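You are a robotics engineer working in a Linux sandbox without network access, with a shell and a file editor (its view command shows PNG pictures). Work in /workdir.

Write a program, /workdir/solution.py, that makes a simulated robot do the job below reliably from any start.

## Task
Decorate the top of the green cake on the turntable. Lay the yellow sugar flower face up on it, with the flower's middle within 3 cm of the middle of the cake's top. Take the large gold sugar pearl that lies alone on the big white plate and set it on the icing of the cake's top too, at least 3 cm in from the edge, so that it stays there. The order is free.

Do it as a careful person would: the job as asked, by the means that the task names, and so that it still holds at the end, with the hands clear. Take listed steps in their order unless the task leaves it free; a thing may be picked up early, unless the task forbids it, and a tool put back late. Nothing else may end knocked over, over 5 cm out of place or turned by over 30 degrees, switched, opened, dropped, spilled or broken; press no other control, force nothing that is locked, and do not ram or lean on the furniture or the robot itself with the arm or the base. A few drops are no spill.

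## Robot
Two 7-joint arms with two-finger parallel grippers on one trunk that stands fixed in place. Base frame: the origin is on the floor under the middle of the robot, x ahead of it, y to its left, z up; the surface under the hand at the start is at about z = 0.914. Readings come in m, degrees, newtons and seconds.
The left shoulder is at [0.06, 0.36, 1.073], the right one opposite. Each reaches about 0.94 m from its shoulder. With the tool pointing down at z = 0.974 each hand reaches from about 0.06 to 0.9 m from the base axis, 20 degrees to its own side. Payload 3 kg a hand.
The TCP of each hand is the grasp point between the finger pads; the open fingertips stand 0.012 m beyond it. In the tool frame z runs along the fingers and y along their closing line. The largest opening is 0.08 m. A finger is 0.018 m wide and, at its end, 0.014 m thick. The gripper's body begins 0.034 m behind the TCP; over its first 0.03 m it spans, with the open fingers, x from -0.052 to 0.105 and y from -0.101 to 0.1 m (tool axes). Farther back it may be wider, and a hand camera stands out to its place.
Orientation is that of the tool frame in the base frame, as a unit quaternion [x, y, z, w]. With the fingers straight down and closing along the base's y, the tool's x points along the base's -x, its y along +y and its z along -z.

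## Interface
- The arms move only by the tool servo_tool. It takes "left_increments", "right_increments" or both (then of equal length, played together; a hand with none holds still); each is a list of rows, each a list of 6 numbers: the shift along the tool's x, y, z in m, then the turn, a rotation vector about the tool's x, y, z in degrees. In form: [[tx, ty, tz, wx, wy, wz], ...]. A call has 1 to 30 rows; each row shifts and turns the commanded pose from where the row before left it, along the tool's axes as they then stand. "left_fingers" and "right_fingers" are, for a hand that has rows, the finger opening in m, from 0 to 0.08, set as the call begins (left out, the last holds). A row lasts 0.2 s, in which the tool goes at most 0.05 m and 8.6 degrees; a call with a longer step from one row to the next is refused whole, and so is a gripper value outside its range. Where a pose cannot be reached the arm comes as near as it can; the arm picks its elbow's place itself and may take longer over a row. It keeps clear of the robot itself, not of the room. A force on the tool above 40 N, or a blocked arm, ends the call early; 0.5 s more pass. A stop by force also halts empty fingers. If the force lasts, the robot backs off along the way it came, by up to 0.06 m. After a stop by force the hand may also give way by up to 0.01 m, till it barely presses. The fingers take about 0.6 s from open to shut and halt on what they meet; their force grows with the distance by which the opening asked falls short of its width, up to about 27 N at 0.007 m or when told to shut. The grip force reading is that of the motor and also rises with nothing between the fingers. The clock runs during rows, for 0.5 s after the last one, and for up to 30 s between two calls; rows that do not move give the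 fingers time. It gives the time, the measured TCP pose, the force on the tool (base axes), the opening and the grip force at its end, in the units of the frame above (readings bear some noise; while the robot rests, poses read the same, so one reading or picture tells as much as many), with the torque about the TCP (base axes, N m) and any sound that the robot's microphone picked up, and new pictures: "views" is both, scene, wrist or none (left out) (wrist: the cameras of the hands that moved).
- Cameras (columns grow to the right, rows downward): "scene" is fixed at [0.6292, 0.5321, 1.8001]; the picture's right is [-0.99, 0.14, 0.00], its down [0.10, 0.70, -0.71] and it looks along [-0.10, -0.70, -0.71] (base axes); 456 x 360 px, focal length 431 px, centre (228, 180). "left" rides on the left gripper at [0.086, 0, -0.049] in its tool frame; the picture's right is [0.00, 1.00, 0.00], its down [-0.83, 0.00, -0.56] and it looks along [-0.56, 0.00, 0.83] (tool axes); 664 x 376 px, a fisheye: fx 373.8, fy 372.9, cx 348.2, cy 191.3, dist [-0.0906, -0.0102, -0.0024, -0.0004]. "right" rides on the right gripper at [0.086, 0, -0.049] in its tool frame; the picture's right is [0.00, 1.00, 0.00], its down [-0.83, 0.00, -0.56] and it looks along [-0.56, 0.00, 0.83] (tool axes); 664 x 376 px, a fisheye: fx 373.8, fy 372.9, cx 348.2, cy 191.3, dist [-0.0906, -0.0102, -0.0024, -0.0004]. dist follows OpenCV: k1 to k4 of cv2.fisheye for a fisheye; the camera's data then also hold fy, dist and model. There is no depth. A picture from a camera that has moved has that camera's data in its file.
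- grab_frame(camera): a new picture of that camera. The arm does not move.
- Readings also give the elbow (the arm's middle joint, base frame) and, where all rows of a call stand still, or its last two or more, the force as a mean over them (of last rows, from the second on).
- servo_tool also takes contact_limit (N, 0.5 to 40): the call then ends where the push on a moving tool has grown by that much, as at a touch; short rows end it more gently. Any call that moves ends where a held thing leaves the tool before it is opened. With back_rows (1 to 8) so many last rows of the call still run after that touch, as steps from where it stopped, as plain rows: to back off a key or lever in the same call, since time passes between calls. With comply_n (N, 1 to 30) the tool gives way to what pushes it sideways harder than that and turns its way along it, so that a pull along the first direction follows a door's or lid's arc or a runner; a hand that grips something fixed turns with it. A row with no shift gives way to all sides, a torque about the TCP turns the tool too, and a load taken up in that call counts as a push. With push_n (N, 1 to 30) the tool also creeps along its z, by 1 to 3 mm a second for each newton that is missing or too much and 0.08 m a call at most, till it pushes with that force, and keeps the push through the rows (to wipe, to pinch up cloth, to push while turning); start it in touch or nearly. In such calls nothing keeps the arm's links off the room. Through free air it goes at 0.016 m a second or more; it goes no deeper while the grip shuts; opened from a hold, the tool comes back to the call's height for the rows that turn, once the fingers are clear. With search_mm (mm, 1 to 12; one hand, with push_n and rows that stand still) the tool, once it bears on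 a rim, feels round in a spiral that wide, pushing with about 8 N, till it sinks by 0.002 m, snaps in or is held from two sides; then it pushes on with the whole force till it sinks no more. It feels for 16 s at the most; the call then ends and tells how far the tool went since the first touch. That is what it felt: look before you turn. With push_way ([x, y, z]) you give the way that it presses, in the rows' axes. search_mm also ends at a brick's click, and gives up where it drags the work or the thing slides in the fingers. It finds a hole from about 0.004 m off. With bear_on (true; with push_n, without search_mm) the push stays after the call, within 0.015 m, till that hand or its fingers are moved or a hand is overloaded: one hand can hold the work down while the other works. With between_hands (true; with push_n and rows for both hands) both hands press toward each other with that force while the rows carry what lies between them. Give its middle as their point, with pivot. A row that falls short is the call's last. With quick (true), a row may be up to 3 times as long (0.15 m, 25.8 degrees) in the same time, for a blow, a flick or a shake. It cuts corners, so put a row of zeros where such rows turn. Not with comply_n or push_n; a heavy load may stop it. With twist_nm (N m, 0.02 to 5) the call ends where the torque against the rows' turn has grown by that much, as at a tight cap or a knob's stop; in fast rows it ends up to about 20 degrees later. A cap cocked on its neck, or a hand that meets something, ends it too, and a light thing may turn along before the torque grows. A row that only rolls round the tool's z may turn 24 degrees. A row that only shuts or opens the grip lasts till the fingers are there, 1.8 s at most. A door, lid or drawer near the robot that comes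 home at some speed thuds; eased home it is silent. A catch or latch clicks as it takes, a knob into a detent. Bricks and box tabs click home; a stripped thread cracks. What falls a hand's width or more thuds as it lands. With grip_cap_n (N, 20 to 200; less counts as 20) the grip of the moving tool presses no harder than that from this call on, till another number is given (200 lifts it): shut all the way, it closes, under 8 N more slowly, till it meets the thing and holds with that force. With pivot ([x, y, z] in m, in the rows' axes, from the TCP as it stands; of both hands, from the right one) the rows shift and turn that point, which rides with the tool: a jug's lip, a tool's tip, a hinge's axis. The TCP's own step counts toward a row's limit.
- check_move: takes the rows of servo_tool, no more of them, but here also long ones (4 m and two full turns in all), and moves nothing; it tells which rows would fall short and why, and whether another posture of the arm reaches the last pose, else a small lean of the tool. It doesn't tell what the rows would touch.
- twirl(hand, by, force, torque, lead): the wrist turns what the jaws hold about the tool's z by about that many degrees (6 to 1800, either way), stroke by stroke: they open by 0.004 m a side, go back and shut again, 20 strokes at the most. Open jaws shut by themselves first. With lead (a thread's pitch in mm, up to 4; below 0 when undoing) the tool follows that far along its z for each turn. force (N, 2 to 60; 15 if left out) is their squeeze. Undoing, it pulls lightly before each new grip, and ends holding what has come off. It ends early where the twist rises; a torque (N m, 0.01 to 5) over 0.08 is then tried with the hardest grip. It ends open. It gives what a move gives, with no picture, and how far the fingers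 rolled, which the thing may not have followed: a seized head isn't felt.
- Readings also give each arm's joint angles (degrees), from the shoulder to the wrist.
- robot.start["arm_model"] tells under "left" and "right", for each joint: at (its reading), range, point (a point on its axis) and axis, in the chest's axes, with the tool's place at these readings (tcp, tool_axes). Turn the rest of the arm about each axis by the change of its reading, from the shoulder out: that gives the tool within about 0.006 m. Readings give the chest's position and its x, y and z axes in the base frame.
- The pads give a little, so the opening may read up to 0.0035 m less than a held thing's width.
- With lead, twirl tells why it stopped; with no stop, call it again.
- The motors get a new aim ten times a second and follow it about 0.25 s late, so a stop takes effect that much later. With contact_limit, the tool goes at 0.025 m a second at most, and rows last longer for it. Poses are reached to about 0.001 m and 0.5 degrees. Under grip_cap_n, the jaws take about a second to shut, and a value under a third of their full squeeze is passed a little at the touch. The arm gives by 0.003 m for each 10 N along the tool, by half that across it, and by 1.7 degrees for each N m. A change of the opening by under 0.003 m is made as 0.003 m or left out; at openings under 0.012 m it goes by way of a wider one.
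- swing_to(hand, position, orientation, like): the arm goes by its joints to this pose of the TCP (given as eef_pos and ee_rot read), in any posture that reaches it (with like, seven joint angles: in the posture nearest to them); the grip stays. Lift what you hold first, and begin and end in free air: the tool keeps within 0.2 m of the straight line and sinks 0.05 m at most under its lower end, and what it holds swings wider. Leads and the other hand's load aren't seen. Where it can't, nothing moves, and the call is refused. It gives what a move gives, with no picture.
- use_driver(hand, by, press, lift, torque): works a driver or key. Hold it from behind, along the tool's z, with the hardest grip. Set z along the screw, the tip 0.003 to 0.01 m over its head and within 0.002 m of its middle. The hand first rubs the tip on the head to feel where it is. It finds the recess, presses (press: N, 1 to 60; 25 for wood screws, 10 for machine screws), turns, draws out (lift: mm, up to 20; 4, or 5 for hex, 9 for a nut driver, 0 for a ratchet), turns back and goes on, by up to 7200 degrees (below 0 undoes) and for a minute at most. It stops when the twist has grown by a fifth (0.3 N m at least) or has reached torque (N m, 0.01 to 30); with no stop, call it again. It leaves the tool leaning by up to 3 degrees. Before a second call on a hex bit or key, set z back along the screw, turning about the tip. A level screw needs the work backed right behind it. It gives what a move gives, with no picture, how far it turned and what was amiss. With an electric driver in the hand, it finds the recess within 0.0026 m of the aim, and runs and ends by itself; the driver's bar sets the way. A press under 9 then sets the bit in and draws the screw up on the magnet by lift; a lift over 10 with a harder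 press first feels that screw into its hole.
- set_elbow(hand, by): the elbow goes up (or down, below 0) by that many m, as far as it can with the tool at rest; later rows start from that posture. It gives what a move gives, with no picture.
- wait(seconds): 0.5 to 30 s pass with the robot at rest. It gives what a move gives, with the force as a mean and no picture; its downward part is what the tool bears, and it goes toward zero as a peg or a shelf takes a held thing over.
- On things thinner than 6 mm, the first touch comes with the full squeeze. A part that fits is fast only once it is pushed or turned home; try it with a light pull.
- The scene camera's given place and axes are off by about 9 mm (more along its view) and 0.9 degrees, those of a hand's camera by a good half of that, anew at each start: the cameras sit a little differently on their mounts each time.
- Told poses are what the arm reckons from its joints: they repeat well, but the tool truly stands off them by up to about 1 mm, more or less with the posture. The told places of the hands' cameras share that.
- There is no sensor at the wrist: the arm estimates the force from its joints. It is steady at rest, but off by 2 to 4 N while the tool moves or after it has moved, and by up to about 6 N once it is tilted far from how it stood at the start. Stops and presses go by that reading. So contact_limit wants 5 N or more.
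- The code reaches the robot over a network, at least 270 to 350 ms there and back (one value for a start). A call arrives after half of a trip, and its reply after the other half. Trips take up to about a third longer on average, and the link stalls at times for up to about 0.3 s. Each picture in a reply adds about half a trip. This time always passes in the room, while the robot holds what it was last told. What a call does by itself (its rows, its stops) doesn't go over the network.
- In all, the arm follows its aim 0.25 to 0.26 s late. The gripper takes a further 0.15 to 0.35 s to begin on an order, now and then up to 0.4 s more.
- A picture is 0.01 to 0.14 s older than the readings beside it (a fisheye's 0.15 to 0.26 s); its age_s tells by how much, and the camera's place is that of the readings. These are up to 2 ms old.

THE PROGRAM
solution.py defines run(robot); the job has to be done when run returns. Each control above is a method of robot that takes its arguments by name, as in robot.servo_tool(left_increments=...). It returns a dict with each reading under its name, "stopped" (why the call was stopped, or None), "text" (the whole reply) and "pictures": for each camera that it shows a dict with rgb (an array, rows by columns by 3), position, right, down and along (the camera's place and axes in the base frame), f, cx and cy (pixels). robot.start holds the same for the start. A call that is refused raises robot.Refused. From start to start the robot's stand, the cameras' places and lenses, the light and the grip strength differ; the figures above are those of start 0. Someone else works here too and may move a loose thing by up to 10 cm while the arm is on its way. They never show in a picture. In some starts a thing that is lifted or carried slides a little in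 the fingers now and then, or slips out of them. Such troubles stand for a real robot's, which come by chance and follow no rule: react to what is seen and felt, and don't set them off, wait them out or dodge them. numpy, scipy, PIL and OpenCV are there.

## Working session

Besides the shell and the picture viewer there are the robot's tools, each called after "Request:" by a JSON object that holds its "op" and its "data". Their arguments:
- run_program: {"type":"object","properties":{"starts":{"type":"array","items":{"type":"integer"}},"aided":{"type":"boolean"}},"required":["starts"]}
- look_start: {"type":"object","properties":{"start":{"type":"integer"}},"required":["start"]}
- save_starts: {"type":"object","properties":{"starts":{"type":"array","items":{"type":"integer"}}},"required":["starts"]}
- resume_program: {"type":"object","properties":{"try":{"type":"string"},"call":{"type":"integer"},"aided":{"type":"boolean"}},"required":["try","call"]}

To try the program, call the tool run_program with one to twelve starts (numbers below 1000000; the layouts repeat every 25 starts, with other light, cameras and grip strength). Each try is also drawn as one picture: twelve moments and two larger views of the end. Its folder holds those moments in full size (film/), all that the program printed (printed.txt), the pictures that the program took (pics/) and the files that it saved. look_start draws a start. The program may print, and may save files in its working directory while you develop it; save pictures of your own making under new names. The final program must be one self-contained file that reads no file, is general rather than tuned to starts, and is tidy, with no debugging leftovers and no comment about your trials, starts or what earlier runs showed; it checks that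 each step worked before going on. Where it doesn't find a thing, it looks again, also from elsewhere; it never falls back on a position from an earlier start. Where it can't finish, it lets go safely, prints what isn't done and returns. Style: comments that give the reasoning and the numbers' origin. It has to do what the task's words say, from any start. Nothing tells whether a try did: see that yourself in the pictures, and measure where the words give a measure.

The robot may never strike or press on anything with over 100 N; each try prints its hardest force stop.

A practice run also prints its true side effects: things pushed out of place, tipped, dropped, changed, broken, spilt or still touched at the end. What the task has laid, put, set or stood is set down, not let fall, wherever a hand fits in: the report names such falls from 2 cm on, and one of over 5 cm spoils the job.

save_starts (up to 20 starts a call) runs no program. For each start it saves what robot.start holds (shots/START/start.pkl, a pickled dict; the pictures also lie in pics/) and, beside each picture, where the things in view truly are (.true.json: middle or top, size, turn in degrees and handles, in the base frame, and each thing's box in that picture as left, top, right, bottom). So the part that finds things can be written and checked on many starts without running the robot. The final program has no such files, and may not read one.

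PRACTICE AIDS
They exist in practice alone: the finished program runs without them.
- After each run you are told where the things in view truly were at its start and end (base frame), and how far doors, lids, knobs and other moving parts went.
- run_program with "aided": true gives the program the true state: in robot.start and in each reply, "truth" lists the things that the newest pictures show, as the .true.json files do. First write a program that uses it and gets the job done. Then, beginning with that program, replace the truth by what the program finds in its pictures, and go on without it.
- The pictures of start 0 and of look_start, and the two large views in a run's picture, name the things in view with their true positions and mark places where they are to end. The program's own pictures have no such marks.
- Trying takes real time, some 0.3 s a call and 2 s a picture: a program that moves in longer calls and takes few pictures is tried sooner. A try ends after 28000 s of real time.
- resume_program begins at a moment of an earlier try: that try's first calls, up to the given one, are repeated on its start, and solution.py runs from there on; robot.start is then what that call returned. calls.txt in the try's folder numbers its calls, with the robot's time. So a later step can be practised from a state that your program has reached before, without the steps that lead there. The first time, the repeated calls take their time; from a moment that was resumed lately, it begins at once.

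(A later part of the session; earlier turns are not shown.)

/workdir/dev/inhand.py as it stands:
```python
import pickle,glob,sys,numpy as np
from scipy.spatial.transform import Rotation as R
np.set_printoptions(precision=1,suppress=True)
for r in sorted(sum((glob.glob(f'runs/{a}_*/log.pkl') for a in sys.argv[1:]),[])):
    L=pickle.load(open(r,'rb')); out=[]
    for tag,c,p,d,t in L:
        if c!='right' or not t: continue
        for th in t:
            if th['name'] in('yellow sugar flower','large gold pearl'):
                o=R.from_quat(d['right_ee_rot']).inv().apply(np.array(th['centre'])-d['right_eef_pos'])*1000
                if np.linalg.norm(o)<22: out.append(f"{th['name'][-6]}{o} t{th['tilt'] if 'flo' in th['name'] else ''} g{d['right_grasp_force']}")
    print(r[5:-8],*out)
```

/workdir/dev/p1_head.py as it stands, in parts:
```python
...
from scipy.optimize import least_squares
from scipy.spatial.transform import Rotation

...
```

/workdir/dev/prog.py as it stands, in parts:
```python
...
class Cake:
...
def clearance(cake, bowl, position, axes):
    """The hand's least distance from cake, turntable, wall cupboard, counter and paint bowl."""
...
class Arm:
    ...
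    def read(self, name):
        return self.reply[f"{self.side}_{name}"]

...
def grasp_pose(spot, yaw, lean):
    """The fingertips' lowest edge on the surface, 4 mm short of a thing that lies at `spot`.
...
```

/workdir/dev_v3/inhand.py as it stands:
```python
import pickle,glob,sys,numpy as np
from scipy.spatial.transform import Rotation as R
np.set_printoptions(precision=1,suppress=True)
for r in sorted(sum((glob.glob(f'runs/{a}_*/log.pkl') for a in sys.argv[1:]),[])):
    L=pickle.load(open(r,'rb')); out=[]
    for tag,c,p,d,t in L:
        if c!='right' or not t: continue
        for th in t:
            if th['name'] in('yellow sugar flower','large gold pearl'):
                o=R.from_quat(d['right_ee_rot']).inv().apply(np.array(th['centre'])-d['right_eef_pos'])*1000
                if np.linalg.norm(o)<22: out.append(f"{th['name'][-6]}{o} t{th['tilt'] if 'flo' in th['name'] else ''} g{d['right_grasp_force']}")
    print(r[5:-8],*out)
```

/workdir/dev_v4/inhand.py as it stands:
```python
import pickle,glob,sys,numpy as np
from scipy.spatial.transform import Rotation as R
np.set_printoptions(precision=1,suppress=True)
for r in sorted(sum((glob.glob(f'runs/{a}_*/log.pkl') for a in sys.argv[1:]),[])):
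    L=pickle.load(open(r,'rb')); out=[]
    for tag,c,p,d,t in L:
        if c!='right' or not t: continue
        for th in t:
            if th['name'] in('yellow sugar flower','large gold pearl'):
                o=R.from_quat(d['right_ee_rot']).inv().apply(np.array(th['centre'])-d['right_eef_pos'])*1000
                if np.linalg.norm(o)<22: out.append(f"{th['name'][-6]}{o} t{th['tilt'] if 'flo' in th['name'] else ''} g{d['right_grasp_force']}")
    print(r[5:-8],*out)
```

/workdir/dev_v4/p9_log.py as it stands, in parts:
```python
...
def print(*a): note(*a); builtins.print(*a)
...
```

View /workdir/runs/019_start27/film.png

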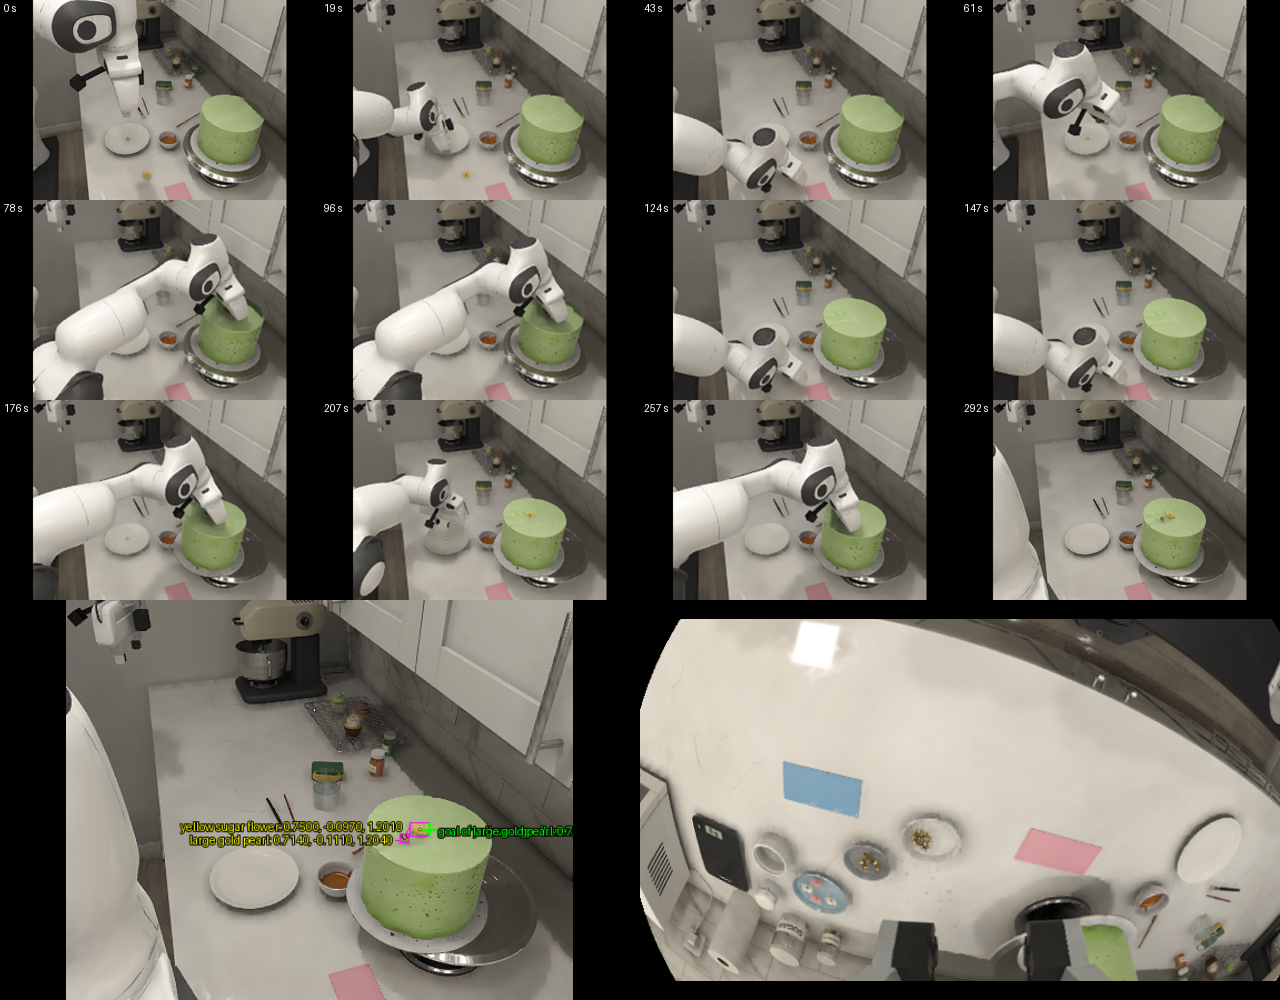

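```bash
cd /workdir && sed -n 50,113p runs/019_start27/log.txt | cut -c1-170; echo; sed -n 204,236p runs/019_start27/log.txt | cut -c1-120
```

```text
   .51 r t=61.0 [0.5239, -0.0606, 1.2145] F=[-1.1, -0.3, -2.0] w=0.0315 g=1.1   [ 24 -14   7 119   4  55  -6]
   .52 r t=63.0 [0.6366, -0.0955, 1.2364] F=[-0.4, 0.3, -1.4] w=0.0315 g=1.5   [ 17  -1  10 104 -15  54  34]
   pic 12 right
   TRUTH yellow sugar flower ([0.637, -0.095, 1.226], -127.0, 8)
recheck Cake(top=array([ 0.8331, -0.0944,  1.1952]), radius=np.float64(0.10171638085624857))
   .54 r t=66.9 [0.8218, -0.0947, 1.228] F=[-0.9, 0.2, -0.9] w=0.0315 g=1.8   [ 17  38   8  48 -16  69  24]
   .55 r t=68.3 [0.8216, -0.095, 1.2201] F=[0.4, 0.2, 0.4] w=0.0315 g=1.1   
   .56 r t=69.5 [0.8217, -0.0948, 1.2187] F=[-0.3, 0.3, 0.7] w=0.0315 g=1.4   
   .57 r t=70.7 [0.8217, -0.0948, 1.2187] F=[-0.2, 0.4, 0.7] w=0.0315 g=1.0   
   .58 r t=72.0 [0.8217, -0.0948, 1.2178] F=[-0.5, 0.5, 0.6] w=0.0315 g=1.3   
   .59 r t=73.2 [0.8216, -0.0949, 1.2168] F=[0.0, -0.1, 0.5] w=0.0315 g=1.2   
   .60 r t=74.4 [0.8216, -0.0949, 1.2169] F=[0.0, -0.1, 0.6] w=0.0315 g=0.8   
   .61 r t=75.6 [0.8216, -0.0951, 1.216] F=[0.0, -0.2, 0.5] w=0.0315 g=2.3   
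   .62 r t=76.8 [0.8219, -0.095, 1.215] F=[-0.3, -0.5, 0.6] w=0.0315 g=1.5   
   .63 r t=78.1 [0.8218, -0.095, 1.215] F=[-0.2, -0.6, 0.7] w=0.0315 g=1.1   
   .64 r t=79.3 [0.8219, -0.0951, 1.2138] F=[-0.6, -1.0, 0.5] w=0.0315 g=1.2   
   .65 r t=80.5 [0.8216, -0.0952, 1.2131] F=[-0.6, -1.1, -0.1] w=0.0315 g=0.8   
   .66 r t=81.7 [0.8215, -0.0952, 1.213] F=[-0.7, -1.1, 0.0] w=0.0315 g=1.2   
   .67 r t=82.9 [0.8217, -0.095, 1.212] F=[-0.9, -0.1, 1.0] w=0.0315 g=1.3   
   .68 r t=84.8 [0.8216, -0.0954, 1.2112] F=[-1.2, 0.1, 1.8] w=0.0315 g=0.5   
   .69 r t=86.1 [0.8223, -0.0956, 1.2103] F=[-1.5, 0.2, 2.0] w=0.0315 g=1.2   
   .70 r t=87.3 [0.822, -0.0956, 1.2098] F=[-1.1, 0.0, 1.9] w=0.0315 g=0.7   
   .71 r t=88.7 [0.8217, -0.0948, 1.2093] F=[0.2, -0.5, 2.9] w=0.0315 g=1.3   
   .72 r t=89.9 [0.822, -0.095, 1.209] F=[-2.3, 0.2, 2.7] w=0.0315 g=0.8   
   .73 r t=91.1 [0.8215, -0.0952, 1.2079] F=[-0.1, 0.4, 1.4] w=0.0315 g=1.0   
   .74 r t=92.3 [0.8218, -0.0953, 1.2073] F=[-1.8, -0.2, 2.9] w=0.0315 g=1.0   
   .75 r t=93.6 [0.822, -0.0954, 1.2068] F=[-1.5, -1.4, 3.5] w=0.0315 g=1.4   
   .76 r t=94.8 [0.8215, -0.0951, 1.2058] F=[-1.5, -0.1, 4.2] w=0.0315 g=1.7   
   .77 r t=96.0 [0.8214, -0.0952, 1.2058] F=[-0.7, -0.4, 3.1] w=0.0315 g=1.4   
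   .78 r t=97.2 [0.8215, -0.0952, 1.205] F=[-1.3, 0.0, 2.9] w=0.0315 g=1.4   
   .79 r t=98.4 [0.8214, -0.0953, 1.2035] F=[-3.1, -1.2, 4.8] w=0.0315 g=1.0   
   .80 r t=99.6 [0.8215, -0.0951, 1.2033] F=[-1.8, -0.7, 3.3] w=0.0315 g=1.4   
   .81 r t=100.8 [0.8214, -0.0951, 1.2031] F=[-2.8, 0.0, 4.9] w=0.0315 g=1.7   
   .82 r t=102.1 [0.8218, -0.0947, 1.2028] F=[-2.5, -0.1, 3.0] w=0.0315 g=1.7   
   .83 r t=103.3 [0.8213, -0.0946, 1.2012] F=[-2.1, -0.8, 3.8] w=0.0315 g=1.1   
Setback: no surface was felt where it was due.
   pic 13 right
   TRUTH yellow sugar flower ([0.822, -0.095, 1.191], -127.0, 3)
   TRUTH cake top ([0.835, -0.096, 1.192], -89.0, None)
   .85 r t=107.3 [0.5667, -0.0952, 1.1994] F=[1.1, 0.1, -0.8] w=0.0315 g=1.5   [ 19 -11  11 120 -14  49  38]
   .86 r t=110.2 [0.5406, -0.0489, 0.9586] F=[-1.1, 0.6, 0.4] w=0.0315 g=1.1   [ 22   7  11 136   0  17  -4]
   .87 r t=112.2 [0.5411, -0.05, 0.9373] F=[-0.7, 0.9, -1.0] w=0.0315 g=1.2   [ 23  10  10 136  -2  15  -2]
   .88 r t=113.4 [0.5411, -0.0498, 0.936] F=[-0.7, 1.3, -0.7] w=0.0315 g=1.3   
   .89 r t=114.6 [0.5411, -0.0498, 0.936] F=[-0.7, 1.4, -0.7] w=0.0315 g=1.4   
   .90 r t=115.8 [0.5413, -0.0501, 0.935] F=[-0.9, 1.6, -0.3] w=0.0315 g=1.0   
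   .91 r t=117.0 [0.5413, -0.0499, 0.9343] F=[-0.1, 1.3, 0.3] w=0.0315 g=1.4   
   .92 r t=118.3 [0.5412, -0.0499, 0.9331] F=[0.5, 1.6, 0.5] w=0.0315 g=1.2   
   .93 r t=119.5 [0.5412, -0.0499, 0.9332] F=[0.5, 1.6, 0.7] w=0.0315 g=1.4   
   .94 r t=120.7 [0.5412, -0.0499, 0.932] F=[0.7, 2.0, 1.3] w=0.0315 g=1.3   
   .95 r t=122.0 [0.5412, -0.05, 0.931] F=[0.4, 1.5, 1.1] w=0.0315 g=1.2   
   .96 r t=123.2 [0.5412, -0.0499, 0.9303] F=[0.3, 1.2, 1.1] w=0.0315 g=1.2   
   .97 r t=124.4 [0.5412, -0.0499, 0.9304] F=[0.3, 1.1, 1.1] w=0.0315 g=1.4   
   .98 r t=125.6 [0.5412, -0.05, 0.929] F=[0.4, 1.1, 1.4] w=0.0315 g=1.3   
   .99 r t=126.8 [0.5418, -0.0491, 0.9286] F=[-0.1, -0.2, 2.4] w=0.0311 g=1.0   
   .100 r t=128.0 [0.5418, -0.0491, 0.9285] F=[-0.1, -0.3, 4.2] w=0.0311 g=1.4   
touch -0.0 [-0.7, -0.7, -0.3, 0.3, 0.5, 0.7, 1.3, 1.1, 1.1, 1.1, 1.4, 2.4, 4.2]
   .101 r t=129.2 [0.5417, -0.0491, 0.9286] F=[-0.2, 0.2, 2.1] w=0.0315 g=1.1   
   .102 r t=130.7 [0.5424, -0.0492, 0.9296] F=[0.0, 0.7, -0.2] w=0.0444 g=0.1 0.044  
   .103 r t=131.7 [0.5424, -0.0493, 0.9295] F=[0.0, 0.7, -0.2] w=0.0444 g=0.0   
   .104 r t=133.9 [0.5258, -0.062, 0.9864] F=[-0.8, 0.6, -2.2] w=0.0444 g=0.0   [ 21   1  12 138   3  21  -6]
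   .106 r t=136.4 [0.4307, -0.0489, 1.2136] F=[1.1, 0.8, -1.7] w=0.0444 g=0.2   [ 25 -14  13 113   3  81  37]
   pic 14 right
   TRUTH yellow sugar flower ([0.541, -0.049, 0.918], -90.0, 0)
   TRUTH cake top ([0.766, -0.099, 1.197], -92.0, None)

recheck Cake(top=array([ 0.7617, -0.0973,  1.1952]), radius=np.float64(0.10171638085624857))
   .188 r t=242.2 [0.7147, -0.1142, 1.227] F=[-1.0, -0.3, -0.6] w=0.0129 g=9.3   [ 12  15  12  81 -12  66  26]
   .189 r t=243.7 [0.7152, -0.1145, 1.2179] F=[0.6, 0.4, 1.2] w=0.0129 g=9.5   
   .190 r t=244.9 [0.7153, -0.1143, 1.2169] F=[0.7, 0.0, 2.0] w=0.0129 g=9.3   
   .191 r t=246.1 [0.7153, -0.1143, 1.2158] F=[-0.2, -0.1, 1.1] w=0.0129 g=9.2   
   .192 r t=247.3 [0.715, -0.1142, 1.2152] F=[-0.2, -0.2, 1.6] w=0.0129 g=9.9   
   .193 r t=248.5 [0.715, -0.1141, 1.2152] F=[-0.2, -0.1, 1.7] w=0.0129 g=9.8   
   .194 r t=249.7 [0.7151, -0.1144, 1.214] F=[-0.6, 0.2, 1.3] w=0.0129 g=9.2   
   .195 r t=250.9 [0.7151, -0.1143, 1.2131] F=[-0.6, 0.7, 1.2] w=0.0129 g=9.4   
   .196 r t=252.2 [0.7152, -0.1143, 1.2118] F=[-0.7, 0.4, 1.4] w=0.0129 g=9.1   
   .197 r t=253.4 [0.7152, -0.1143, 1.2118] F=[-0.7, 0.3, 1.4] w=0.0129 g=9.4   
   .198 r t=254.6 [0.7151, -0.1142, 1.2113] F=[-0.4, 0.7, 1.8] w=0.0129 g=9.6   
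   .199 r t=255.8 [0.7155, -0.1142, 1.2107] F=[-0.9, 1.0, 2.9] w=0.0129 g=9.6   
   .200 r t=257.1 [0.7156, -0.1144, 1.2094] F=[0.4, 1.5, 1.2] w=0.0129 g=9.4   
   .201 r t=258.3 [0.7156, -0.1145, 1.2092] F=[-0.1, 1.1, 1.3] w=0.0129 g=9.5   
   .202 r t=259.5 [0.7153, -0.1144, 1.2082] F=[0.5, 1.2, 1.6] w=0.0129 g=9.5   
   .203 r t=260.8 [0.7152, -0.1142, 1.2074] F=[0.4, 1.1, 0.9] w=0.0129 g=9.5   
   .204 r t=262.0 [0.716, -0.1147, 1.207] F=[-0.6, 1.2, 2.1] w=0.0129 g=9.7   
   .205 r t=263.2 [0.716, -0.1149, 1.2062] F=[-0.3, 1.0, 1.7] w=0.0129 g=9.3   
   .206 r t=264.4 [0.7158, -0.1148, 1.2056] F=[0.2, 1.1, 1.8] w=0.0129 g=9.1   
   .207 r t=265.6 [0.7158, -0.1148, 1.2046] F=[0.0, 1.2, 2.5] w=0.0129 g=9.0   
   .208 r t=266.9 [0.7156, -0.1147, 1.2043] F=[0.1, 1.1, 2.4] w=0.0129 g=9.2   
   .209 r t=268.1 [0.7154, -0.1146, 1.2035] F=[0.2, 1.1, 2.0] w=0.0129 g=9.0   
   .210 r t=269.5 [0.7153, -0.1145, 1.203] F=[0.2, 1.1, 2.5] w=0.0129 g=9.2   
   .211 r t=270.8 [0.7158, -0.1147, 1.202] F=[-1.2, -0.5, 4.5] w=0.0129 g=9.0   
touch -7.2 [2.0, 1.1, 1.6, 1.7, 1.3, 1.2, 1.4, 1.4, 1.8, 2.9, 1.2, 1.3, 1.6, 0.9, 2.1, 1.7, 1.8, 2.5, 2.4, 2.0, 2.5, 4.5
   .212 r t=272.0 [0.7155, -0.1146, 1.2032] F=[0.8, -0.2, 1.3] w=0.0129 g=9.0   
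   .213 r t=273.6 [0.7154, -0.1143, 1.2047] F=[-1.5, -0.3, 1.7] w=0.0262 g=0.1 0.026000000000000002  
   .214 r t=274.6 [0.7155, -0.1145, 1.2047] F=[-2.4, -0.8, 3.6] w=0.0262 g=0.1   
   .215 r t=276.5 [0.7078, -0.114, 1.2269] F=[0.7, -0.1, -2.4] w=0.0262 g=0.0   [ 12  14  12  83 -12  66  27]
   .217 r t=278.4 [0.637, -0.0974, 1.332] F=[1.8, -0.2, -0.4] w=0.0262 g=0.0   
   pic 26 right
   TRUTH cake top ([0.766, -0.096, 1.197], -95.0, None)
```

```bash
cd /workdir && grep -n "TRUTH\|^touch\|Setback\|^cake\|^recheck" runs/019_start17/log.txt | cut -c1-200; echo;  grep -n "TRUTH\|^touch\|Setback\|^cake\|^recheck" runs/019_start6/log.txt | cut -c1-200;  echo;  grep -n "TRUTH\|^touch\|Setback\|^cake\|^recheck" runs/019_start26/log.txt | cut -c1-200
```

```text
1:   TRUTH yellow sugar flower ([0.54, -0.05, 0.918], -90.0, 0)
2:   TRUTH cake top ([0.835, -0.097, 1.197], -90.0, None)
3:   TRUTH large gold pearl ([0.51, 0.16, 0.927], -90.0, 0)
23:cake Cake(top=array([ 0.8369, -0.097 ,  1.1964]), radius=np.float64(0.10214950539720155))
39:touch 0.1 [1.1, 0.8, 0.8, 0.8, 1.5, 2.7]
52:   TRUTH yellow sugar flower ([0.637, -0.097, 1.225], -120.0, 7)
53:recheck Cake(top=array([ 0.832 , -0.0966,  1.1964]), radius=np.float64(0.10214950539720155))
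83:Setback: no surface was felt where it was due.
85:   TRUTH yellow sugar flower ([0.823, -0.097, 1.192], -120.0, 2)
86:   TRUTH cake top ([0.836, -0.097, 1.193], -96.0, None)
103:touch 0.2 [0.3, 0.2, 0.2, 0.7, 0.6, 0.8, 0.9, 0.0, -0.5, -0.1, -0.1, 1.5, 2.6]
110:   TRUTH yellow sugar flower ([0.543, -0.046, 0.918], -83.0, 0)
111:   TRUTH cake top ([0.794, -0.096, 1.197], -89.0, None)
128:touch -0.5 [0.3, 0.5, 0.5, 0.2, 0.0, -0.3, -0.3, -0.4, 1.7]
148:   TRUTH yellow sugar flower ([0.638, -0.098, 1.225], -90.0, 6)
149:recheck Cake(top=array([ 0.7917, -0.0963,  1.1964]), radius=np.float64(0.10214950539720155))
152:   TRUTH yellow sugar flower ([0.592, -0.095, 1.226], -90.0, 7)
153:recheck Cake(top=array([ 0.7909, -0.0963,  1.1964]), radius=np.float64(0.10214950539720155))
184:Setback: no surface was felt where it was due.
186:   TRUTH yellow sugar flower ([0.778, -0.096, 1.193], -90.0, 0)
187:   TRUTH cake top ([0.795, -0.094, 1.193], -92.0, None)
203:touch 0.2 [1.0, 1.0, 0.5, 1.3, 1.3, 0.8, 0.0, -0.4, -0.4, 1.8, 1.9, 2.5]
210:   TRUTH yellow sugar flower ([0.544, -0.046, 0.918], -84.0, 0)
211:   TRUTH cake top ([0.757, -0.097, 1.197], -93.0, None)
229:touch -1.0 [-1.1, -0.8, -0.5, -0.7, -0.8, -0.4, -0.5, -0.5, -0.7, 1.5]
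249:   TRUTH yellow sugar flower ([0.593, -0.097, 1.221], -82.0, 8)
250:recheck Cake(top=array([ 0.7551, -0.0978,  1.1964]), radius=np.float64(0.10214950539720155))
253:   TRUTH yellow sugar flower ([0.557, -0.098, 1.222], -82.0, 8)
254:recheck Cake(top=array([ 0.7539, -0.0975,  1.1964]), radius=np.float64(0.10214950539720155))
271:touch -0.8 [-2.0, -2.0, -2.2, -1.3, -1.3, -0.9, -1.4, -1.7, -1.0, -1.5, -2.2, -2.2, -0.2, 1.7]
278:   TRUTH yellow sugar flower ([0.743, -0.099, 1.201], -80.0, 0)
297:touch 0.2 [0.6, 0.6, 0.6, 1.3, 1.6, 1.6, 1.8, 4.0]
310:   TRUTH large gold pearl ([0.553, -0.097, 1.229], -129.0, 6)
311:recheck Cake(top=array([ 0.7544, -0.0972,  1.1964]), radius=np.float64(0.10214950539720155))
325:touch 1.8 [0.2, 0.2, 0.2, -0.2, -0.4, -0.3, -0.5, -0.1, 0.8, 1.3, 2.5]
332:   TRUTH yellow sugar flower ([0.743, -0.098, 1.201], -81.0, 0)
333:   TRUTH large gold pearl ([0.706, -0.116, 1.204], -129.0, 5)

1:   TRUTH yellow sugar flower ([0.54, -0.1, 0.918], -90.0, 0)
2:   TRUTH cake top ([0.835, -0.147, 1.197], -90.0, None)
3:   TRUTH large gold pearl ([0.51, 0.11, 0.927], -90.0, 0)
23:cake Cake(top=array([ 0.8392, -0.1467,  1.1951]), radius=np.float64(0.10248015918399132))
40:touch 0.9 [0.4, 0.4, -0.1, -0.5, -0.8, -0.7, 1.6]
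53:   TRUTH yellow sugar flower ([0.639, -0.146, 1.222], -128.0, 11)
54:recheck Cake(top=array([ 0.834 , -0.1471,  1.1951]), radius=np.float64(0.10248015918399132))
69:touch 0.5 [0.5, 0.5, 0.8, 1.2, 1.2, 1.0, 1.0, 1.0, 1.1, 2.1, 2.7, 3.2]
76:   TRUTH yellow sugar flower ([0.826, -0.148, 1.201], -129.0, 0)
95:touch 0.5 [0.6, 0.7, 0.5, 0.6, 0.6, 1.0, 1.8, 3.1]
108:   TRUTH large gold pearl ([0.637, -0.147, 1.227], -126.0, 6)
109:recheck Cake(top=array([ 0.8341, -0.147 ,  1.1951]), radius=np.float64(0.10248015918399132))
120:touch 3.5 [1.0, 1.1, 1.5, 0.6, 0.9, 0.8, 1.8, 3.2]
127:   TRUTH yellow sugar flower ([0.851, -0.201, 1.201], -127.0, 0)
128:   TRUTH large gold pearl ([0.791, -0.165, 1.204], -127.0, 4)
143:Setback: the flower is no longer where it was.
155:Setback: the flower is no longer where it was.

1:   TRUTH yellow sugar flower ([0.49, -0.1, 0.918], -90.0, 0)
2:   TRUTH cake top ([0.785, -0.146, 1.197], -90.0, None)
3:   TRUTH large gold pearl ([0.46, 0.11, 0.927], -90.0, 0)
23:cake Cake(top=array([ 0.7858, -0.145 ,  1.195 ]), radius=np.float64(0.1018147445087606))
38:touch 1.5 [-0.4, -0.3, -0.3, 0.8, 2.4]
51:   TRUTH yellow sugar flower ([0.471, -0.111, 0.918], -70.0, 0)
52:Setback: the flower is not between the fingers.
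72:touch 1.4 [0.4, 0.9, 0.5, 0.5, 2.5]
85:   TRUTH yellow sugar flower ([0.586, -0.144, 1.225], -90.0, 7)
86:recheck Cake(top=array([ 0.7805, -0.1449,  1.195 ]), radius=np.float64(0.1018147445087606))
108:touch -4.4 [0.1, 0.6, 0.9, 1.0, 0.8, 1.3, 1.3, 1.6, 1.8, 1.9, 2.0, 3.0, 3.3, 3.5, 3.7, 4.4, 3.9, 2.8, 5.7]
115:   TRUTH yellow sugar flower ([0.773, -0.146, 1.201], -90.0, 0)
116:   TRUTH cake top ([0.786, -0.147, 1.197], -94.0, None)
134:touch 1.6 [0.2, 0.2, 0.2, -0.1, 1.6, 1.3, 3.9]
147:   TRUTH large gold pearl ([0.584, -0.144, 1.226], -129.0, 5)
148:recheck Cake(top=array([ 0.7807, -0.1453,  1.195 ]), radius=np.float64(0.1018147445087606))
159:touch 3.5 [-0.8, -0.8, -1.0, -0.7, -1.0, -1.0, 0.3, 1.8]
166:   TRUTH large gold pearl ([0.738, -0.164, 1.204], -130.0, 4)
```

```bash
cd /workdir && sed -n 108,165p runs/019_start6/log.txt | cut -c1-190; cat dev/mont.py; grep -h "^cake" runs/01[4-9]_*/log.txt | sed 's/.*array(//' | cut -c1-28 | awk '{print $4 $5}' | tr '\n' ' '
```

```text
   TRUTH large gold pearl ([0.637, -0.147, 1.227], -126.0, 6)
recheck Cake(top=array([ 0.8341, -0.147 ,  1.1951]), radius=np.float64(0.10248015918399132))
   .104 r t=137.1 [0.7908, -0.1658, 1.2267] F=[-0.5, 2.5, 0.6] w=0.0129 g=10.5   [13 29  4 61 -8 72 18]
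   .105 r t=138.5 [0.7915, -0.1655, 1.2173] F=[-0.7, 1.1, 0.8] w=0.0129 g=10.8   
   .106 r t=139.8 [0.7918, -0.1654, 1.2164] F=[0.5, 2.2, 1.0] w=0.0129 g=10.5   
   .107 r t=141.1 [0.7917, -0.1654, 1.2163] F=[0.6, 2.2, 1.1] w=0.0129 g=10.4   
   .108 r t=142.3 [0.7915, -0.1656, 1.2155] F=[0.6, 2.6, 1.5] w=0.0129 g=10.1   
   .109 r t=143.5 [0.7914, -0.1653, 1.2144] F=[0.5, 2.1, 0.6] w=0.0129 g=10.8   
   .110 r t=144.8 [0.7916, -0.1655, 1.2133] F=[-0.1, 1.8, 0.9] w=0.0129 g=10.4   
   .111 r t=146.1 [0.7916, -0.1655, 1.2133] F=[-0.1, 1.8, 0.8] w=0.0129 g=10.6   
   .112 r t=147.3 [0.7918, -0.1653, 1.2126] F=[0.5, 1.8, 1.8] w=0.0129 g=10.4   
   .113 r t=148.6 [0.7917, -0.1653, 1.2125] F=[0.7, 1.8, 3.2] w=0.0129 g=10.4   
touch 3.5 [1.0, 1.1, 1.5, 0.6, 0.9, 0.8, 1.8, 3.2]
   .114 r t=150.0 [0.7917, -0.1653, 1.2126] F=[1.3, 1.8, 2.7] w=0.0129 g=10.2   
   .115 r t=151.6 [0.7917, -0.1652, 1.2125] F=[-0.2, 1.0, 0.9] w=0.0257 g=0.1 0.026000000000000002  
   .116 r t=152.7 [0.7917, -0.1653, 1.2126] F=[0.0, 1.0, 0.9] w=0.0257 g=0.1   
   .117 r t=154.5 [0.7838, -0.1649, 1.2369] F=[0.0, 2.1, -2.4] w=0.0257 g=0.0   [13 28  4 62 -8 73 19]
   .119 r t=156.6 [0.7124, -0.1475, 1.3322] F=[0.0, 1.8, -0.7] w=0.0257 g=0.0   
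   pic 19 right
   TRUTH yellow sugar flower ([0.851, -0.201, 1.201], -127.0, 0)
   TRUTH large gold pearl ([0.791, -0.165, 1.204], -127.0, 4)
in_place pearl [ 0.7945 -0.1656  1.2021] 0.0485 0.0072
   .121 r t=159.9 [0.7126, -0.1475, 1.3318] F=[0.2, 2.2, 0.2] w=0.0257 g=0.0   
   .123 r t=161.4 [0.7132, -0.1461, 1.3315] F=[-0.5, 2.4, -0.2] w=0.0257 g=0.0   
   pic 20 right
in_place flower [ 0.8546 -0.2023  1.2011] 0.0577 0.0161
in_place pearl [ 0.7943 -0.166   1.2021] 0.0488 0.0068
   .126 r t=163.4 [0.7137, -0.1469, 1.3328] F=[0.5, 1.9, -0.8] w=0.0257 g=0.0   
   pic 21 right
   .129 r t=165.4 [0.7132, -0.1471, 1.3333] F=[0.4, 2.5, 0.1] w=0.0257 g=0.1   
   pic 22 right
in_place flower [ 0.8544 -0.2021  1.2011] 0.0574 0.016
   .132 r t=168.3 [0.5689, -0.1477, 1.3324] F=[0.5, 2.6, 0.0] w=0.0518 g=0.0 0.052000000000000005  [ 17 -12   7  99  -8  72  26]
   .133 r t=170.9 [0.8232, -0.2243, 1.2349] F=[0.5, 2.6, 0.6] w=0.0518 g=0.0 0.052000000000000005  [  6  18   3  88  41  32 -55]
   pic 23 right
Setback: the flower is no longer where it was.
   .135 r t=172.7 [0.8231, -0.2243, 1.2352] F=[0.5, 2.6, 0.7] w=0.0518 g=0.0 0.0518  
   .136 r t=173.8 [0.823, -0.2243, 1.2352] F=[0.5, 2.7, 0.7] w=0.0518 g=0.0   
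   .137 r t=176.0 [0.791, -0.2467, 1.2661] F=[1.4, 3.9, 0.4] w=0.0518 g=0.1   [  4  11   2  93  42  35 -55]
   .139 r t=178.7 [0.7126, -0.1476, 1.3327] F=[0.4, 1.0, -0.4] w=0.0518 g=0.0   [22 15 -3 66 -7 78 20]
   pic 24 right
   .142 r t=180.7 [0.7135, -0.1459, 1.3323] F=[0.1, 1.9, 0.4] w=0.0518 g=0.0   
   pic 25 right
in_place flower [ 0.8538 -0.2022  1.2011] 0.0574 0.016
   .145 r t=183.6 [0.569, -0.1461, 1.3323] F=[0.2, 1.4, 0.2] w=0.0518 g=0.1 0.052000000000000005  [ 25 -12   1 100 -10  72  27]
   .146 r t=186.2 [0.8225, -0.2264, 1.2338] F=[-0.2, 4.0, 0.7] w=0.0518 g=0.0 0.052000000000000005  [ 15  18  -8  87  47  36 -58]
   pic 26 right
Setback: the flower is no longer where it was.
   .148 r t=188.0 [0.8223, -0.2263, 1.2348] F=[0.0, 4.5, 0.3] w=0.0518 g=0.1 0.0518  
   .149 r t=189.1 [0.8223, -0.2263, 1.2348] F=[-0.1, 4.6, 0.2] w=0.0518 g=0.0   
   .150 r t=191.0 [0.8036, -0.2399, 1.2534] F=[0.2, 4.5, 0.0] w=0.0518 g=0.1   
   .151 r t=193.9 [0.8036, -0.2399, 1.2533] F=[0.2, 4.5, 0.4] w=0.0518 g=0.1   
   .153 r t=196.5 [0.5686, -0.2409, 1.2524] F=[1.2, 3.5, -0.2] w=0.0518 g=0.0   [ 15 -28  -3 137  42  28 -55]
   .154 r t=198.8 [0.7131, -0.1465, 1.3333] F=[-1.1, 1.7, -1.3] w=0.0518 g=0.0   [  4  16  22  66 -15  79  24]
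   pic 27 right
in_place flower [ 0.8556 -0.2024  1.2011] 0.058 0.0161
in_place pearl [ 0.7949 -0.1659  1.2021] 0.0483 0.0068
   .156 r t=202.9 [0.3296, -0.4705, 1.3599] F=[0.2, 1.6, -0.2] w=0.0518 g=0.1   [ -9 -40  -7 111  -4 108 -36]
import sys,pickle,cv2,numpy as np
L=pickle.load(open(sys.argv[1]+'/log.pkl','rb'))
idx=[int(a) for a in sys.argv[2:]] or range(len(L))
ims=[]
for k in idx:
    tag,c,p=L[k][:3]
    im=np.zeros((376,664,3),np.uint8);r=p['rgb'][::-1,::-1,::-1] if c!='scene' else p['rgb'][...,::-1];im[:r.shape[0],:r.shape[1]]=r;cv2.putText(im,f'{k} {tag} {c}',(5,15),0,0.5,(0,0,255));ims.append(im)
while len(ims)%3: ims.append(ims[0]*0)
cv2.imwrite('/tmp/a.png',np.vstack([np.hstack(ims[i:i+3]) for i in range(0,len(ims),3)]))
1.195]) 1.1952]) 1.1962]) 1.1958]) 1.1965]) 1.1962]) 1.1946]) 1.1969]) ,1.1952]) 1.1943]) 1.1948]) 1.1953]) ,1.1964]) -0.1456,1.1952]) ,1.195 ,1.1952]) 1.1954]) 1.1968]) 1.1955]) 1.1983]) 1.1959]) 1.1951]) 
```

```bash
cd /workdir && python3 dev/mont.py runs/019_start6 18 22 23
```

```text
(no output)
```

View /tmp/a.png

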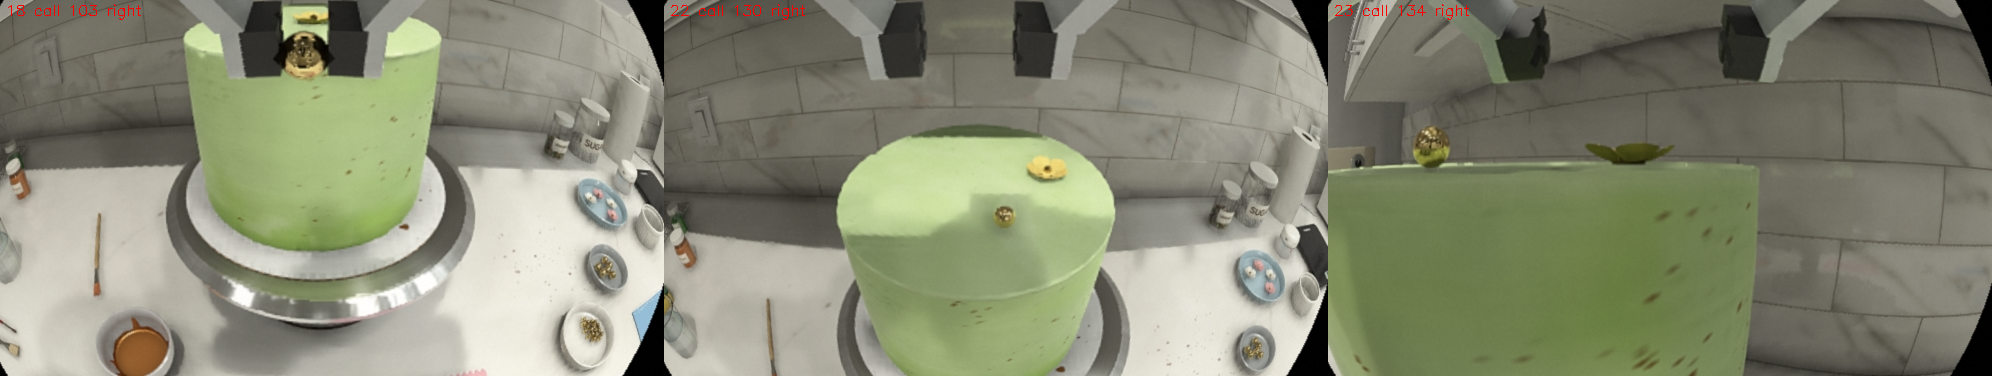

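```bash
cd /workdir && python3 - <<'E'
import glob,re
for r in sorted(glob.glob('runs/01[469]_*/log.txt')):
    L=open(r).read().split('\n'); out=[]
    for i,l in enumerate(L):
        m=re.search(r' w=([\d.]+) g=([\d.]+) (0\.0(?:[23]\d\d)\d*) ',l+' ')
        if m and 0.028<float(m[3])<0.0313:
            n=re.search(r'w=([\d.]+) g=([\d.]+)',L[i+1])
            if n and float(m[2])>0.5: out.append(f"{float(m[3])*1000:.2f}>{float(m[1])*1000:.1f}/{m[2]},{float(n[1])*1000:.1f}/{n[2]}")
    print(r[5:-8],*out[:7])
E
cat > dev/cakemap.py <<'E'
import sys; sys.path.insert(0,'dev'); import numpy as np, prog as P
cake=P.Cake(np.array([0.835,-0.147,1.196]),0.101)
for x in np.arange(0.09,-0.091,-0.015):
    row=[]
    for y in np.arange(0.09,-0.091,-0.015):
        if np.hypot(x,y)>0.09: row.append('       '); continue
        best=(-1,0,0)
        for lean in range(13,62,4):
            for yaw in range(-70,71,10):
                p,a=P.grasp_pose(cake.top+[x,y,0],yaw,lean)
                r=min(P.clearance(cake,None,p-b*a[:,2],a) for b in (0,0.02,0.04))
                sc=min(r,0.0095)-abs(lean-27)*1e-5-abs(yaw)*3e-6
                if sc>best[0]: best=(sc,yaw,lean)
        row.append(f'{best[0]*1000:2.0f}/{best[1]//10:2d}/{best[2]:2d}'[-7:].rjust(7) if best[0]>0.003 else '   --  ')
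    print(f'{x:6.3f}',*row)
E
sed -i 's/^from scipy.spatial.transform import Rotation/from scipy.spatial.transform import Rotation/' dev/p1_head.py; python3 dev/cakemap.py
```

```text
014_start0 31.20>31.5/1.3,31.5/1.5 31.05>30.4/4.2,30.4/4.5
014_start1 31.20>31.4/1.1,31.4/1.2 31.05>30.0/4.4,30.0/3.9
014_start12 31.20>31.2/0.7,31.2/0.8 31.05>30.0/4.0,30.0/4.2
014_start17 31.20>31.3/0.8,31.3/1.3 31.05>30.3/4.2,30.3/4.8
014_start18 31.20>31.3/1.5,31.3/1.7 31.05>30.2/4.1,30.2/4.0
014_start19 31.20>31.4/1.0,31.4/1.5 31.05>30.2/4.5,30.2/3.9
014_start2 31.20>31.3/0.8,31.3/1.5 31.05>30.1/4.5,30.1/4.8
014_start6 31.20>31.4/1.0,31.4/1.2 31.05>30.4/3.7,30.4/3.8
016_start20 31.20>31.5/1.2,31.5/0.8 31.05>30.3/3.8,30.3/4.2 31.20>31.5/1.2,31.5/0.7 31.05>27.6/17.4,31.2/0.1 30.45>30.6/1.1,30.6/1.0 29.85>29.1/3.5,29.1/3.8 30.90>30.9/0.8,30.9/0.8
016_start3 31.20>31.5/0.7,31.4/0.5 31.05>27.4/14.7,30.9/0.1 30.30>30.2/0.8,30.2/1.1 30.60>30.5/1.0,30.7/0.6 30.45>30.8/1.1,30.8/0.7 30.30>29.5/3.4,29.5/3.1 30.90>30.7/1.0,30.7/0.1
019_start1 31.20>31.4/1.4,31.4/1.2
019_start12 31.20>31.2/0.8,31.2/1.0
019_start17 31.20>31.3/1.9,31.3/1.1 30.20>29.2/4.3,29.2/4.2 30.20>30.3/0.7,30.3/0.6
019_start25 31.20>31.4/1.7,31.4/1.3
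019_start26 31.20>31.4/1.2,31.4/1.9 31.20>31.4/0.8,31.4/0.6
019_start27 31.20>31.5/1.6,31.5/1.0 31.20>30.4/4.3,30.4/4.9
019_start28 31.20>31.2/1.1,31.2/1.0
019_start29 31.20>31.4/1.5,31.4/1.8
019_start30 31.20>31.5/0.9,31.5/0.7
019_start31 31.20>31.2/1.7,31.2/0.9
019_start32 31.20>31.3/1.0,31.3/1.0
019_start6 31.20>31.4/1.6,31.4/1.1
 0.090                                                    --                                                  
 0.075                         9/-5/57 6/-6/61    --      --      --      --   6/ 5/61                        
 0.060                 9/-4/49 9/-5/53 4/-6/61    --      --      --      --   8/ 5/57 9/ 4/53                
 0.045         9/-2/41 9/-3/41 9/-5/49 7/-6/57    --      --      --   5/ 6/61 9/ 5/57 9/ 4/53 9/ 2/45        
 0.030         9/-1/33 9/-2/37 9/-3/37 9/-6/53    --      --      --   6/ 6/61 9/ 4/49 9/ 2/41 9/ 1/37        
 0.015         9/ 0/29 9/-1/29 9/-2/33 9/-3/33 7/ 0/29 7/ 0/29 7/ 0/29 9/ 5/49 9/ 2/37 9/ 1/37 9/ 0/37        
 0.000 9/ 0/25 9/ 0/25 9/ 0/25 9/ 0/25 9/ 0/25 9/ 0/25 9/ 0/25 9/ 0/25 9/-1/25 9/ 0/33 9/ 0/33 9/-1/29 9/-1/29
-0.015         9/ 0/25 9/ 0/25 9/ 0/25 9/ 0/25 9/ 0/25 9/ 0/25 9/ 0/25 9/ 0/29 9/ 0/29 9/ 0/29 9/ 0/29        
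-0.030         9/ 0/25 9/ 0/25 9/ 0/25 9/ 0/25 9/ 0/25 9/ 0/25 9/ 0/25 9/ 0/25 9/ 0/25 9/ 0/25 9/ 0/25        
-0.045         9/ 0/25 9/ 0/25 9/ 0/25 9/ 0/25 9/ 0/25 9/ 0/25 9/ 0/25 9/ 0/25 9/ 0/25 9/ 0/25 9/ 0/25        
-0.060                 9/ 0/25 9/ 0/25 9/ 0/25 9/ 0/25 9/ 0/25 9/ 0/25 9/ 0/25 9/ 0/25 9/ 0/25                
-0.075                         9/ 0/25 9/ 0/25 9/ 0/25 9/ 0/25 9/ 0/25 9/ 0/25 9/ 0/25                        
-0.090                                                 9/ 0/25                                                
```

```bash
cd /workdir && sed -n 38,56p runs/019_start26/log.txt | cut -c1-150; grep -n -B4 -A12 "held thing" runs/019_start1/log.txt | cut -c1-150 | head -30; grep -n -B3 -A4 "held thing" runs/019_start29/log.txt | cut -c1-150; python3 dev/inhand.py 019
```

```text
touch 1.5 [-0.4, -0.3, -0.3, 0.8, 2.4]
   .41 r t=50.9 [0.4912, -0.0985, 0.9284] F=[-0.7, 0.4, 0.1] w=0.0518 g=0.2   
   pic 11 right
   .43 r t=52.9 [0.4911, -0.0985, 0.9286] F=[-0.9, 0.8, 0.3] w=0.0314 g=1.2 0.0312  
   .44 r t=54.0 [0.4911, -0.0985, 0.9286] F=[-1.0, 0.8, 0.5] w=0.0314 g=1.9   
   .45 r t=55.0 [0.4911, -0.0985, 0.9286] F=[-0.9, 0.7, 0.4] w=0.0314 g=0.9   
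   .46 r t=56.1 [0.4911, -0.0985, 0.9286] F=[-1.0, 0.7, 0.5] w=0.0314 g=0.9   
   .47 r t=57.2 [0.4911, -0.0985, 0.9286] F=[-1.0, 0.8, 0.3] w=0.0314 g=0.3   
pinch flower 0.0312 [1.9, 0.9, 0.9, 0.3]
   .48 r t=59.6 [0.4744, -0.1103, 0.985] F=[-1.4, 0.6, -1.0] w=0.0314 g=0.8   [ 29 -10   3 151   6  19  -9]
   .49 r t=62.3 [0.4733, -0.1109, 1.2151] F=[-0.7, 0.3, -2.5] w=0.031 g=0.1   [ 29 -26   1 130   3  56  -6]
   .50 r t=64.4 [0.5864, -0.145, 1.2341] F=[-0.1, 0.7, -0.7] w=0.031 g=0.1   [ 16 -13   8 117 -12  51  30]
   pic 12 right
   TRUTH yellow sugar flower ([0.471, -0.111, 0.918], -70.0, 0)
Setback: the flower is not between the fingers.
   pic 13 right
   .53 r t=69.5 [0.5863, -0.1449, 1.2342] F=[0.1, 0.5, -0.6] w=0.031 g=0.0   
   .54 r t=71.2 [0.5864, -0.145, 1.2352] F=[0.4, 0.5, -0.5] w=0.04 g=0.0 0.04  
   .55 r t=72.3 [0.5864, -0.1451, 1.2352] F=[0.4, 0.6, -0.5] w=0.04 g=0.0   
114-   .110 r t=131.3 [0.4591, 0.1107, 0.9352] F=[0.1, 0.9, 3.5] w=0.0129 g=9.9   
115-pinch pearl 0.011 [9.9, 9.7, 10.9, 9.9]
116-   .111 r t=133.4 [0.448, 0.1008, 0.993] F=[-0.5, -0.2, -0.8] w=0.0129 g=10.6   [ 41   9   9 124  -7  34  16]
117-   .112 r t=136.0 [0.4479, 0.1004, 1.2149] F=[-0.7, 0.3, -0.4] w=0.0129 g=9.7   [ 40  -1  10 103  -3  65  12]
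118:   .113 r t=138.9 [0.5728, -0.1271, 1.2332] F=[-0.3, 0.3, -0.2] w=0.0103 g=0.0  ['heard: thud, thud', 'stopped in row 10 (right hand): the held th
119:Setback: a move was cut short (stopped in row 10 (right hand): the held thing left the tool; the commanded pose is now the measured one).
120-   pic 21 right
121-   TRUTH large gold pearl ([0.574, -0.093, 0.921], -123.0, 30)
122-   .115 r t=143.4 [0.5728, -0.1271, 1.2332] F=[-0.2, 0.3, -0.4] w=0.0103 g=0.1   
123-   .116 r t=144.8 [0.573, -0.1271, 1.234] F=[-0.8, 0.8, -1.4] w=0.0403 g=0.1 0.04  
124-   .117 r t=145.8 [0.573, -0.1271, 1.234] F=[-0.8, 0.8, -1.4] w=0.0403 g=0.1   
125-   .118 r t=148.1 [0.5574, -0.1282, 1.2813] F=[-0.3, -0.4, 0.2] w=0.0403 g=0.0   [ 26 -12   1 106  -8  69  26]
126-   .120 r t=150.2 [0.464, -0.1267, 1.2146] F=[0.1, 0.4, 0.8] w=0.0403 g=0.0   
127-   pic 22 right
128-bowl [0.6286 0.03   0.935 ]
129-   .123 r t=153.0 [0.5477, -0.1069, 1.0374] F=[-0.8, 0.2, 0.5] w=0.0403 g=0.1   [ 27   2   0 121   0  57   0]
130-   pic 23 right
131-   .126 r t=155.4 [0.5136, -0.1068, 1.0373] F=[-0.7, -0.8, -0.1] w=0.0344 g=0.1 0.034  
69-   .68 r t=85.6 [0.772, -0.1457, 1.2124] F=[-1.2, 0.1, 2.9] w=0.0314 g=1.4   
70-   .69 r t=87.6 [0.7719, -0.1451, 1.2111] F=[-2.4, 0.0, 5.1] w=0.0318 g=0.2   
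71-touch -2.0 [1.2, 1.2, 1.2, 1.3, 1.3, 1.4, 1.5, 1.8, 1.8, 1.8, 2.6, 2.5, 2.6, 2.9, 2.9, 5.1]
72:   .70 r t=88.6 [0.7721, -0.1449, 1.2107] F=[-1.2, -0.1, 2.7] w=0.0314 g=1.0  ['stopped in row 2 (right hand): the held thing left the tool; the co
73-   .71 r t=90.4 [0.772, -0.1447, 1.2111] F=[-1.0, 0.4, 2.1] w=0.0444 g=0.0 0.044  
74-   .72 r t=91.5 [0.7719, -0.1446, 1.2112] F=[-1.7, 0.2, 2.7] w=0.0444 g=0.1   
75-   .73 r t=94.1 [0.7606, -0.1448, 1.2349] F=[-0.9, 1.6, 0.5] w=0.0444 g=0.2   [ 19  17   0  80 -10  57  22]
76-   .75 r t=96.3 [0.6605, -0.1455, 1.3335] F=[-1.3, -0.4, 0.9] w=0.0444 g=0.0   [20  4  2 81 -8 74 23]
019_start1 f[ 2.8 -0.1 10.8] t0 g0.0 f[ 3.1 -0.3 10.8] t7 g1.5  [ 1.7 -1.3  7.7] t g0.1  [2.  1.  8.1] t g0.0  [1.2 0.1 8. ] t g10.9
019_start12 f[ 3.6  0.9 10.2] t0 g0.1 f[ 4.8 -0.6  9.8] t8 g1.4  [3.4 1.6 6.9] t g0.2  [ 3.5 -0.2  6.2] t g6.7
019_start17 f[4.9 0.5 9.4] t0 g0.0 f[ 5.6  0.5 10. ] t7 g0.8 f[ 5.4 -0.3  9.5] t2 g0.9 f[4.5 0.5 9.5] t0 g0.1 f[ 4.7 -0.2  9.5] t6 g4.2 f[3.7 0.5 9.3] t7 g4.0 f[ 4.1 -0.1  9.4] t0 g4.5 f[3.9 1.6 9.7] t0 g0.0 f[ 5.1  0.  13.4] t8 g0.5 f[ 5.5 -0.5 13. ] t8 g0.5  [3.5 0.6 6.6] t g0.0  [3.8 0.5 6.7] t g12.0
019_start25 f[5.6 0.  9.1] t0 g0.1 f[ 5.4 -0.1  8.9] t7 g1.0  [3.9 0.1 6.6] t g0.1  [ 2.8 -0.2  5.3] t g5.8
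019_start26 f[ 5.2 -0.5  9.2] t0 g0.2 f[ 4.1 -1.5  9.7] t0 g0.2 f[4.8 0.1 9.4] t7 g1.3  [ 4.3 -0.   6.3] t g0.1  [4.3 0.5 8.5] t g7.8
019_start27 f[ 4.4 -0.1  9.6] t0 g0.1 f[4.4 0.5 9.4] t8 g1.5 f[ 3.9 -0.4  9.4] t3 g1.1 f[ 5.4 -0.9  9.4] t0 g0.0 f[ 4.8 -0.2  9.4] t7 g4.7 f[ 4.7 -0.4  9.5] t7 g4.5  [ 3.  -0.6  6.6] t g0.1  [3.4 1.1 5.8] t g9.3
019_start28 f[ 3.1 -0.6 10.4] t0 g0.1 f[ 2.5  0.2 10.2] t2 g1.3  [ 2.9 -0.8  6.5] t g0.0  [ 3.1 -0.   6.1] t g10.5
019_start29 f[ 4.8 -0.8 10. ] t0 g0.0 f[ 4.1 -1.3  8.8] t9 g1.1  [ 4.6 -1.3  6.5] t g0.1  [ 4.9 -0.5  4.7] t g5.7
019_start30 f[ 4.7 -0.2 11.1] t0 g0.0 f[ 5.1 -0.2 11. ] t7 g0.7  [4.2 1.7 6.4] t g0.0  [4.6 0.5 6.1] t g8.5
019_start31 f[ 6.8 -1.2  8.7] t0 g0.0 f[ 6.3 -0.4  9.1] t8 g1.4  [ 5.  -1.2  6.1] t g0.1  [5.1 0.3 4.6] t g7.2
019_start32 f[ 5.3 -0.6  9.2] t0 g0.1 f[5.7 0.2 8.9] t7 g1.3  [ 3.6 -1.7  6.7] t g0.1  [4.1 1.1 8. ] t g7.4
019_start6 f[ 5.1  1.9 10. ] t0 g0.0 f[ 6.   0.5 10.4] t11 g0.7  [3.5 1.9 7.3] t g0.2  [3.4 0.1 7.1] t g10.7
```

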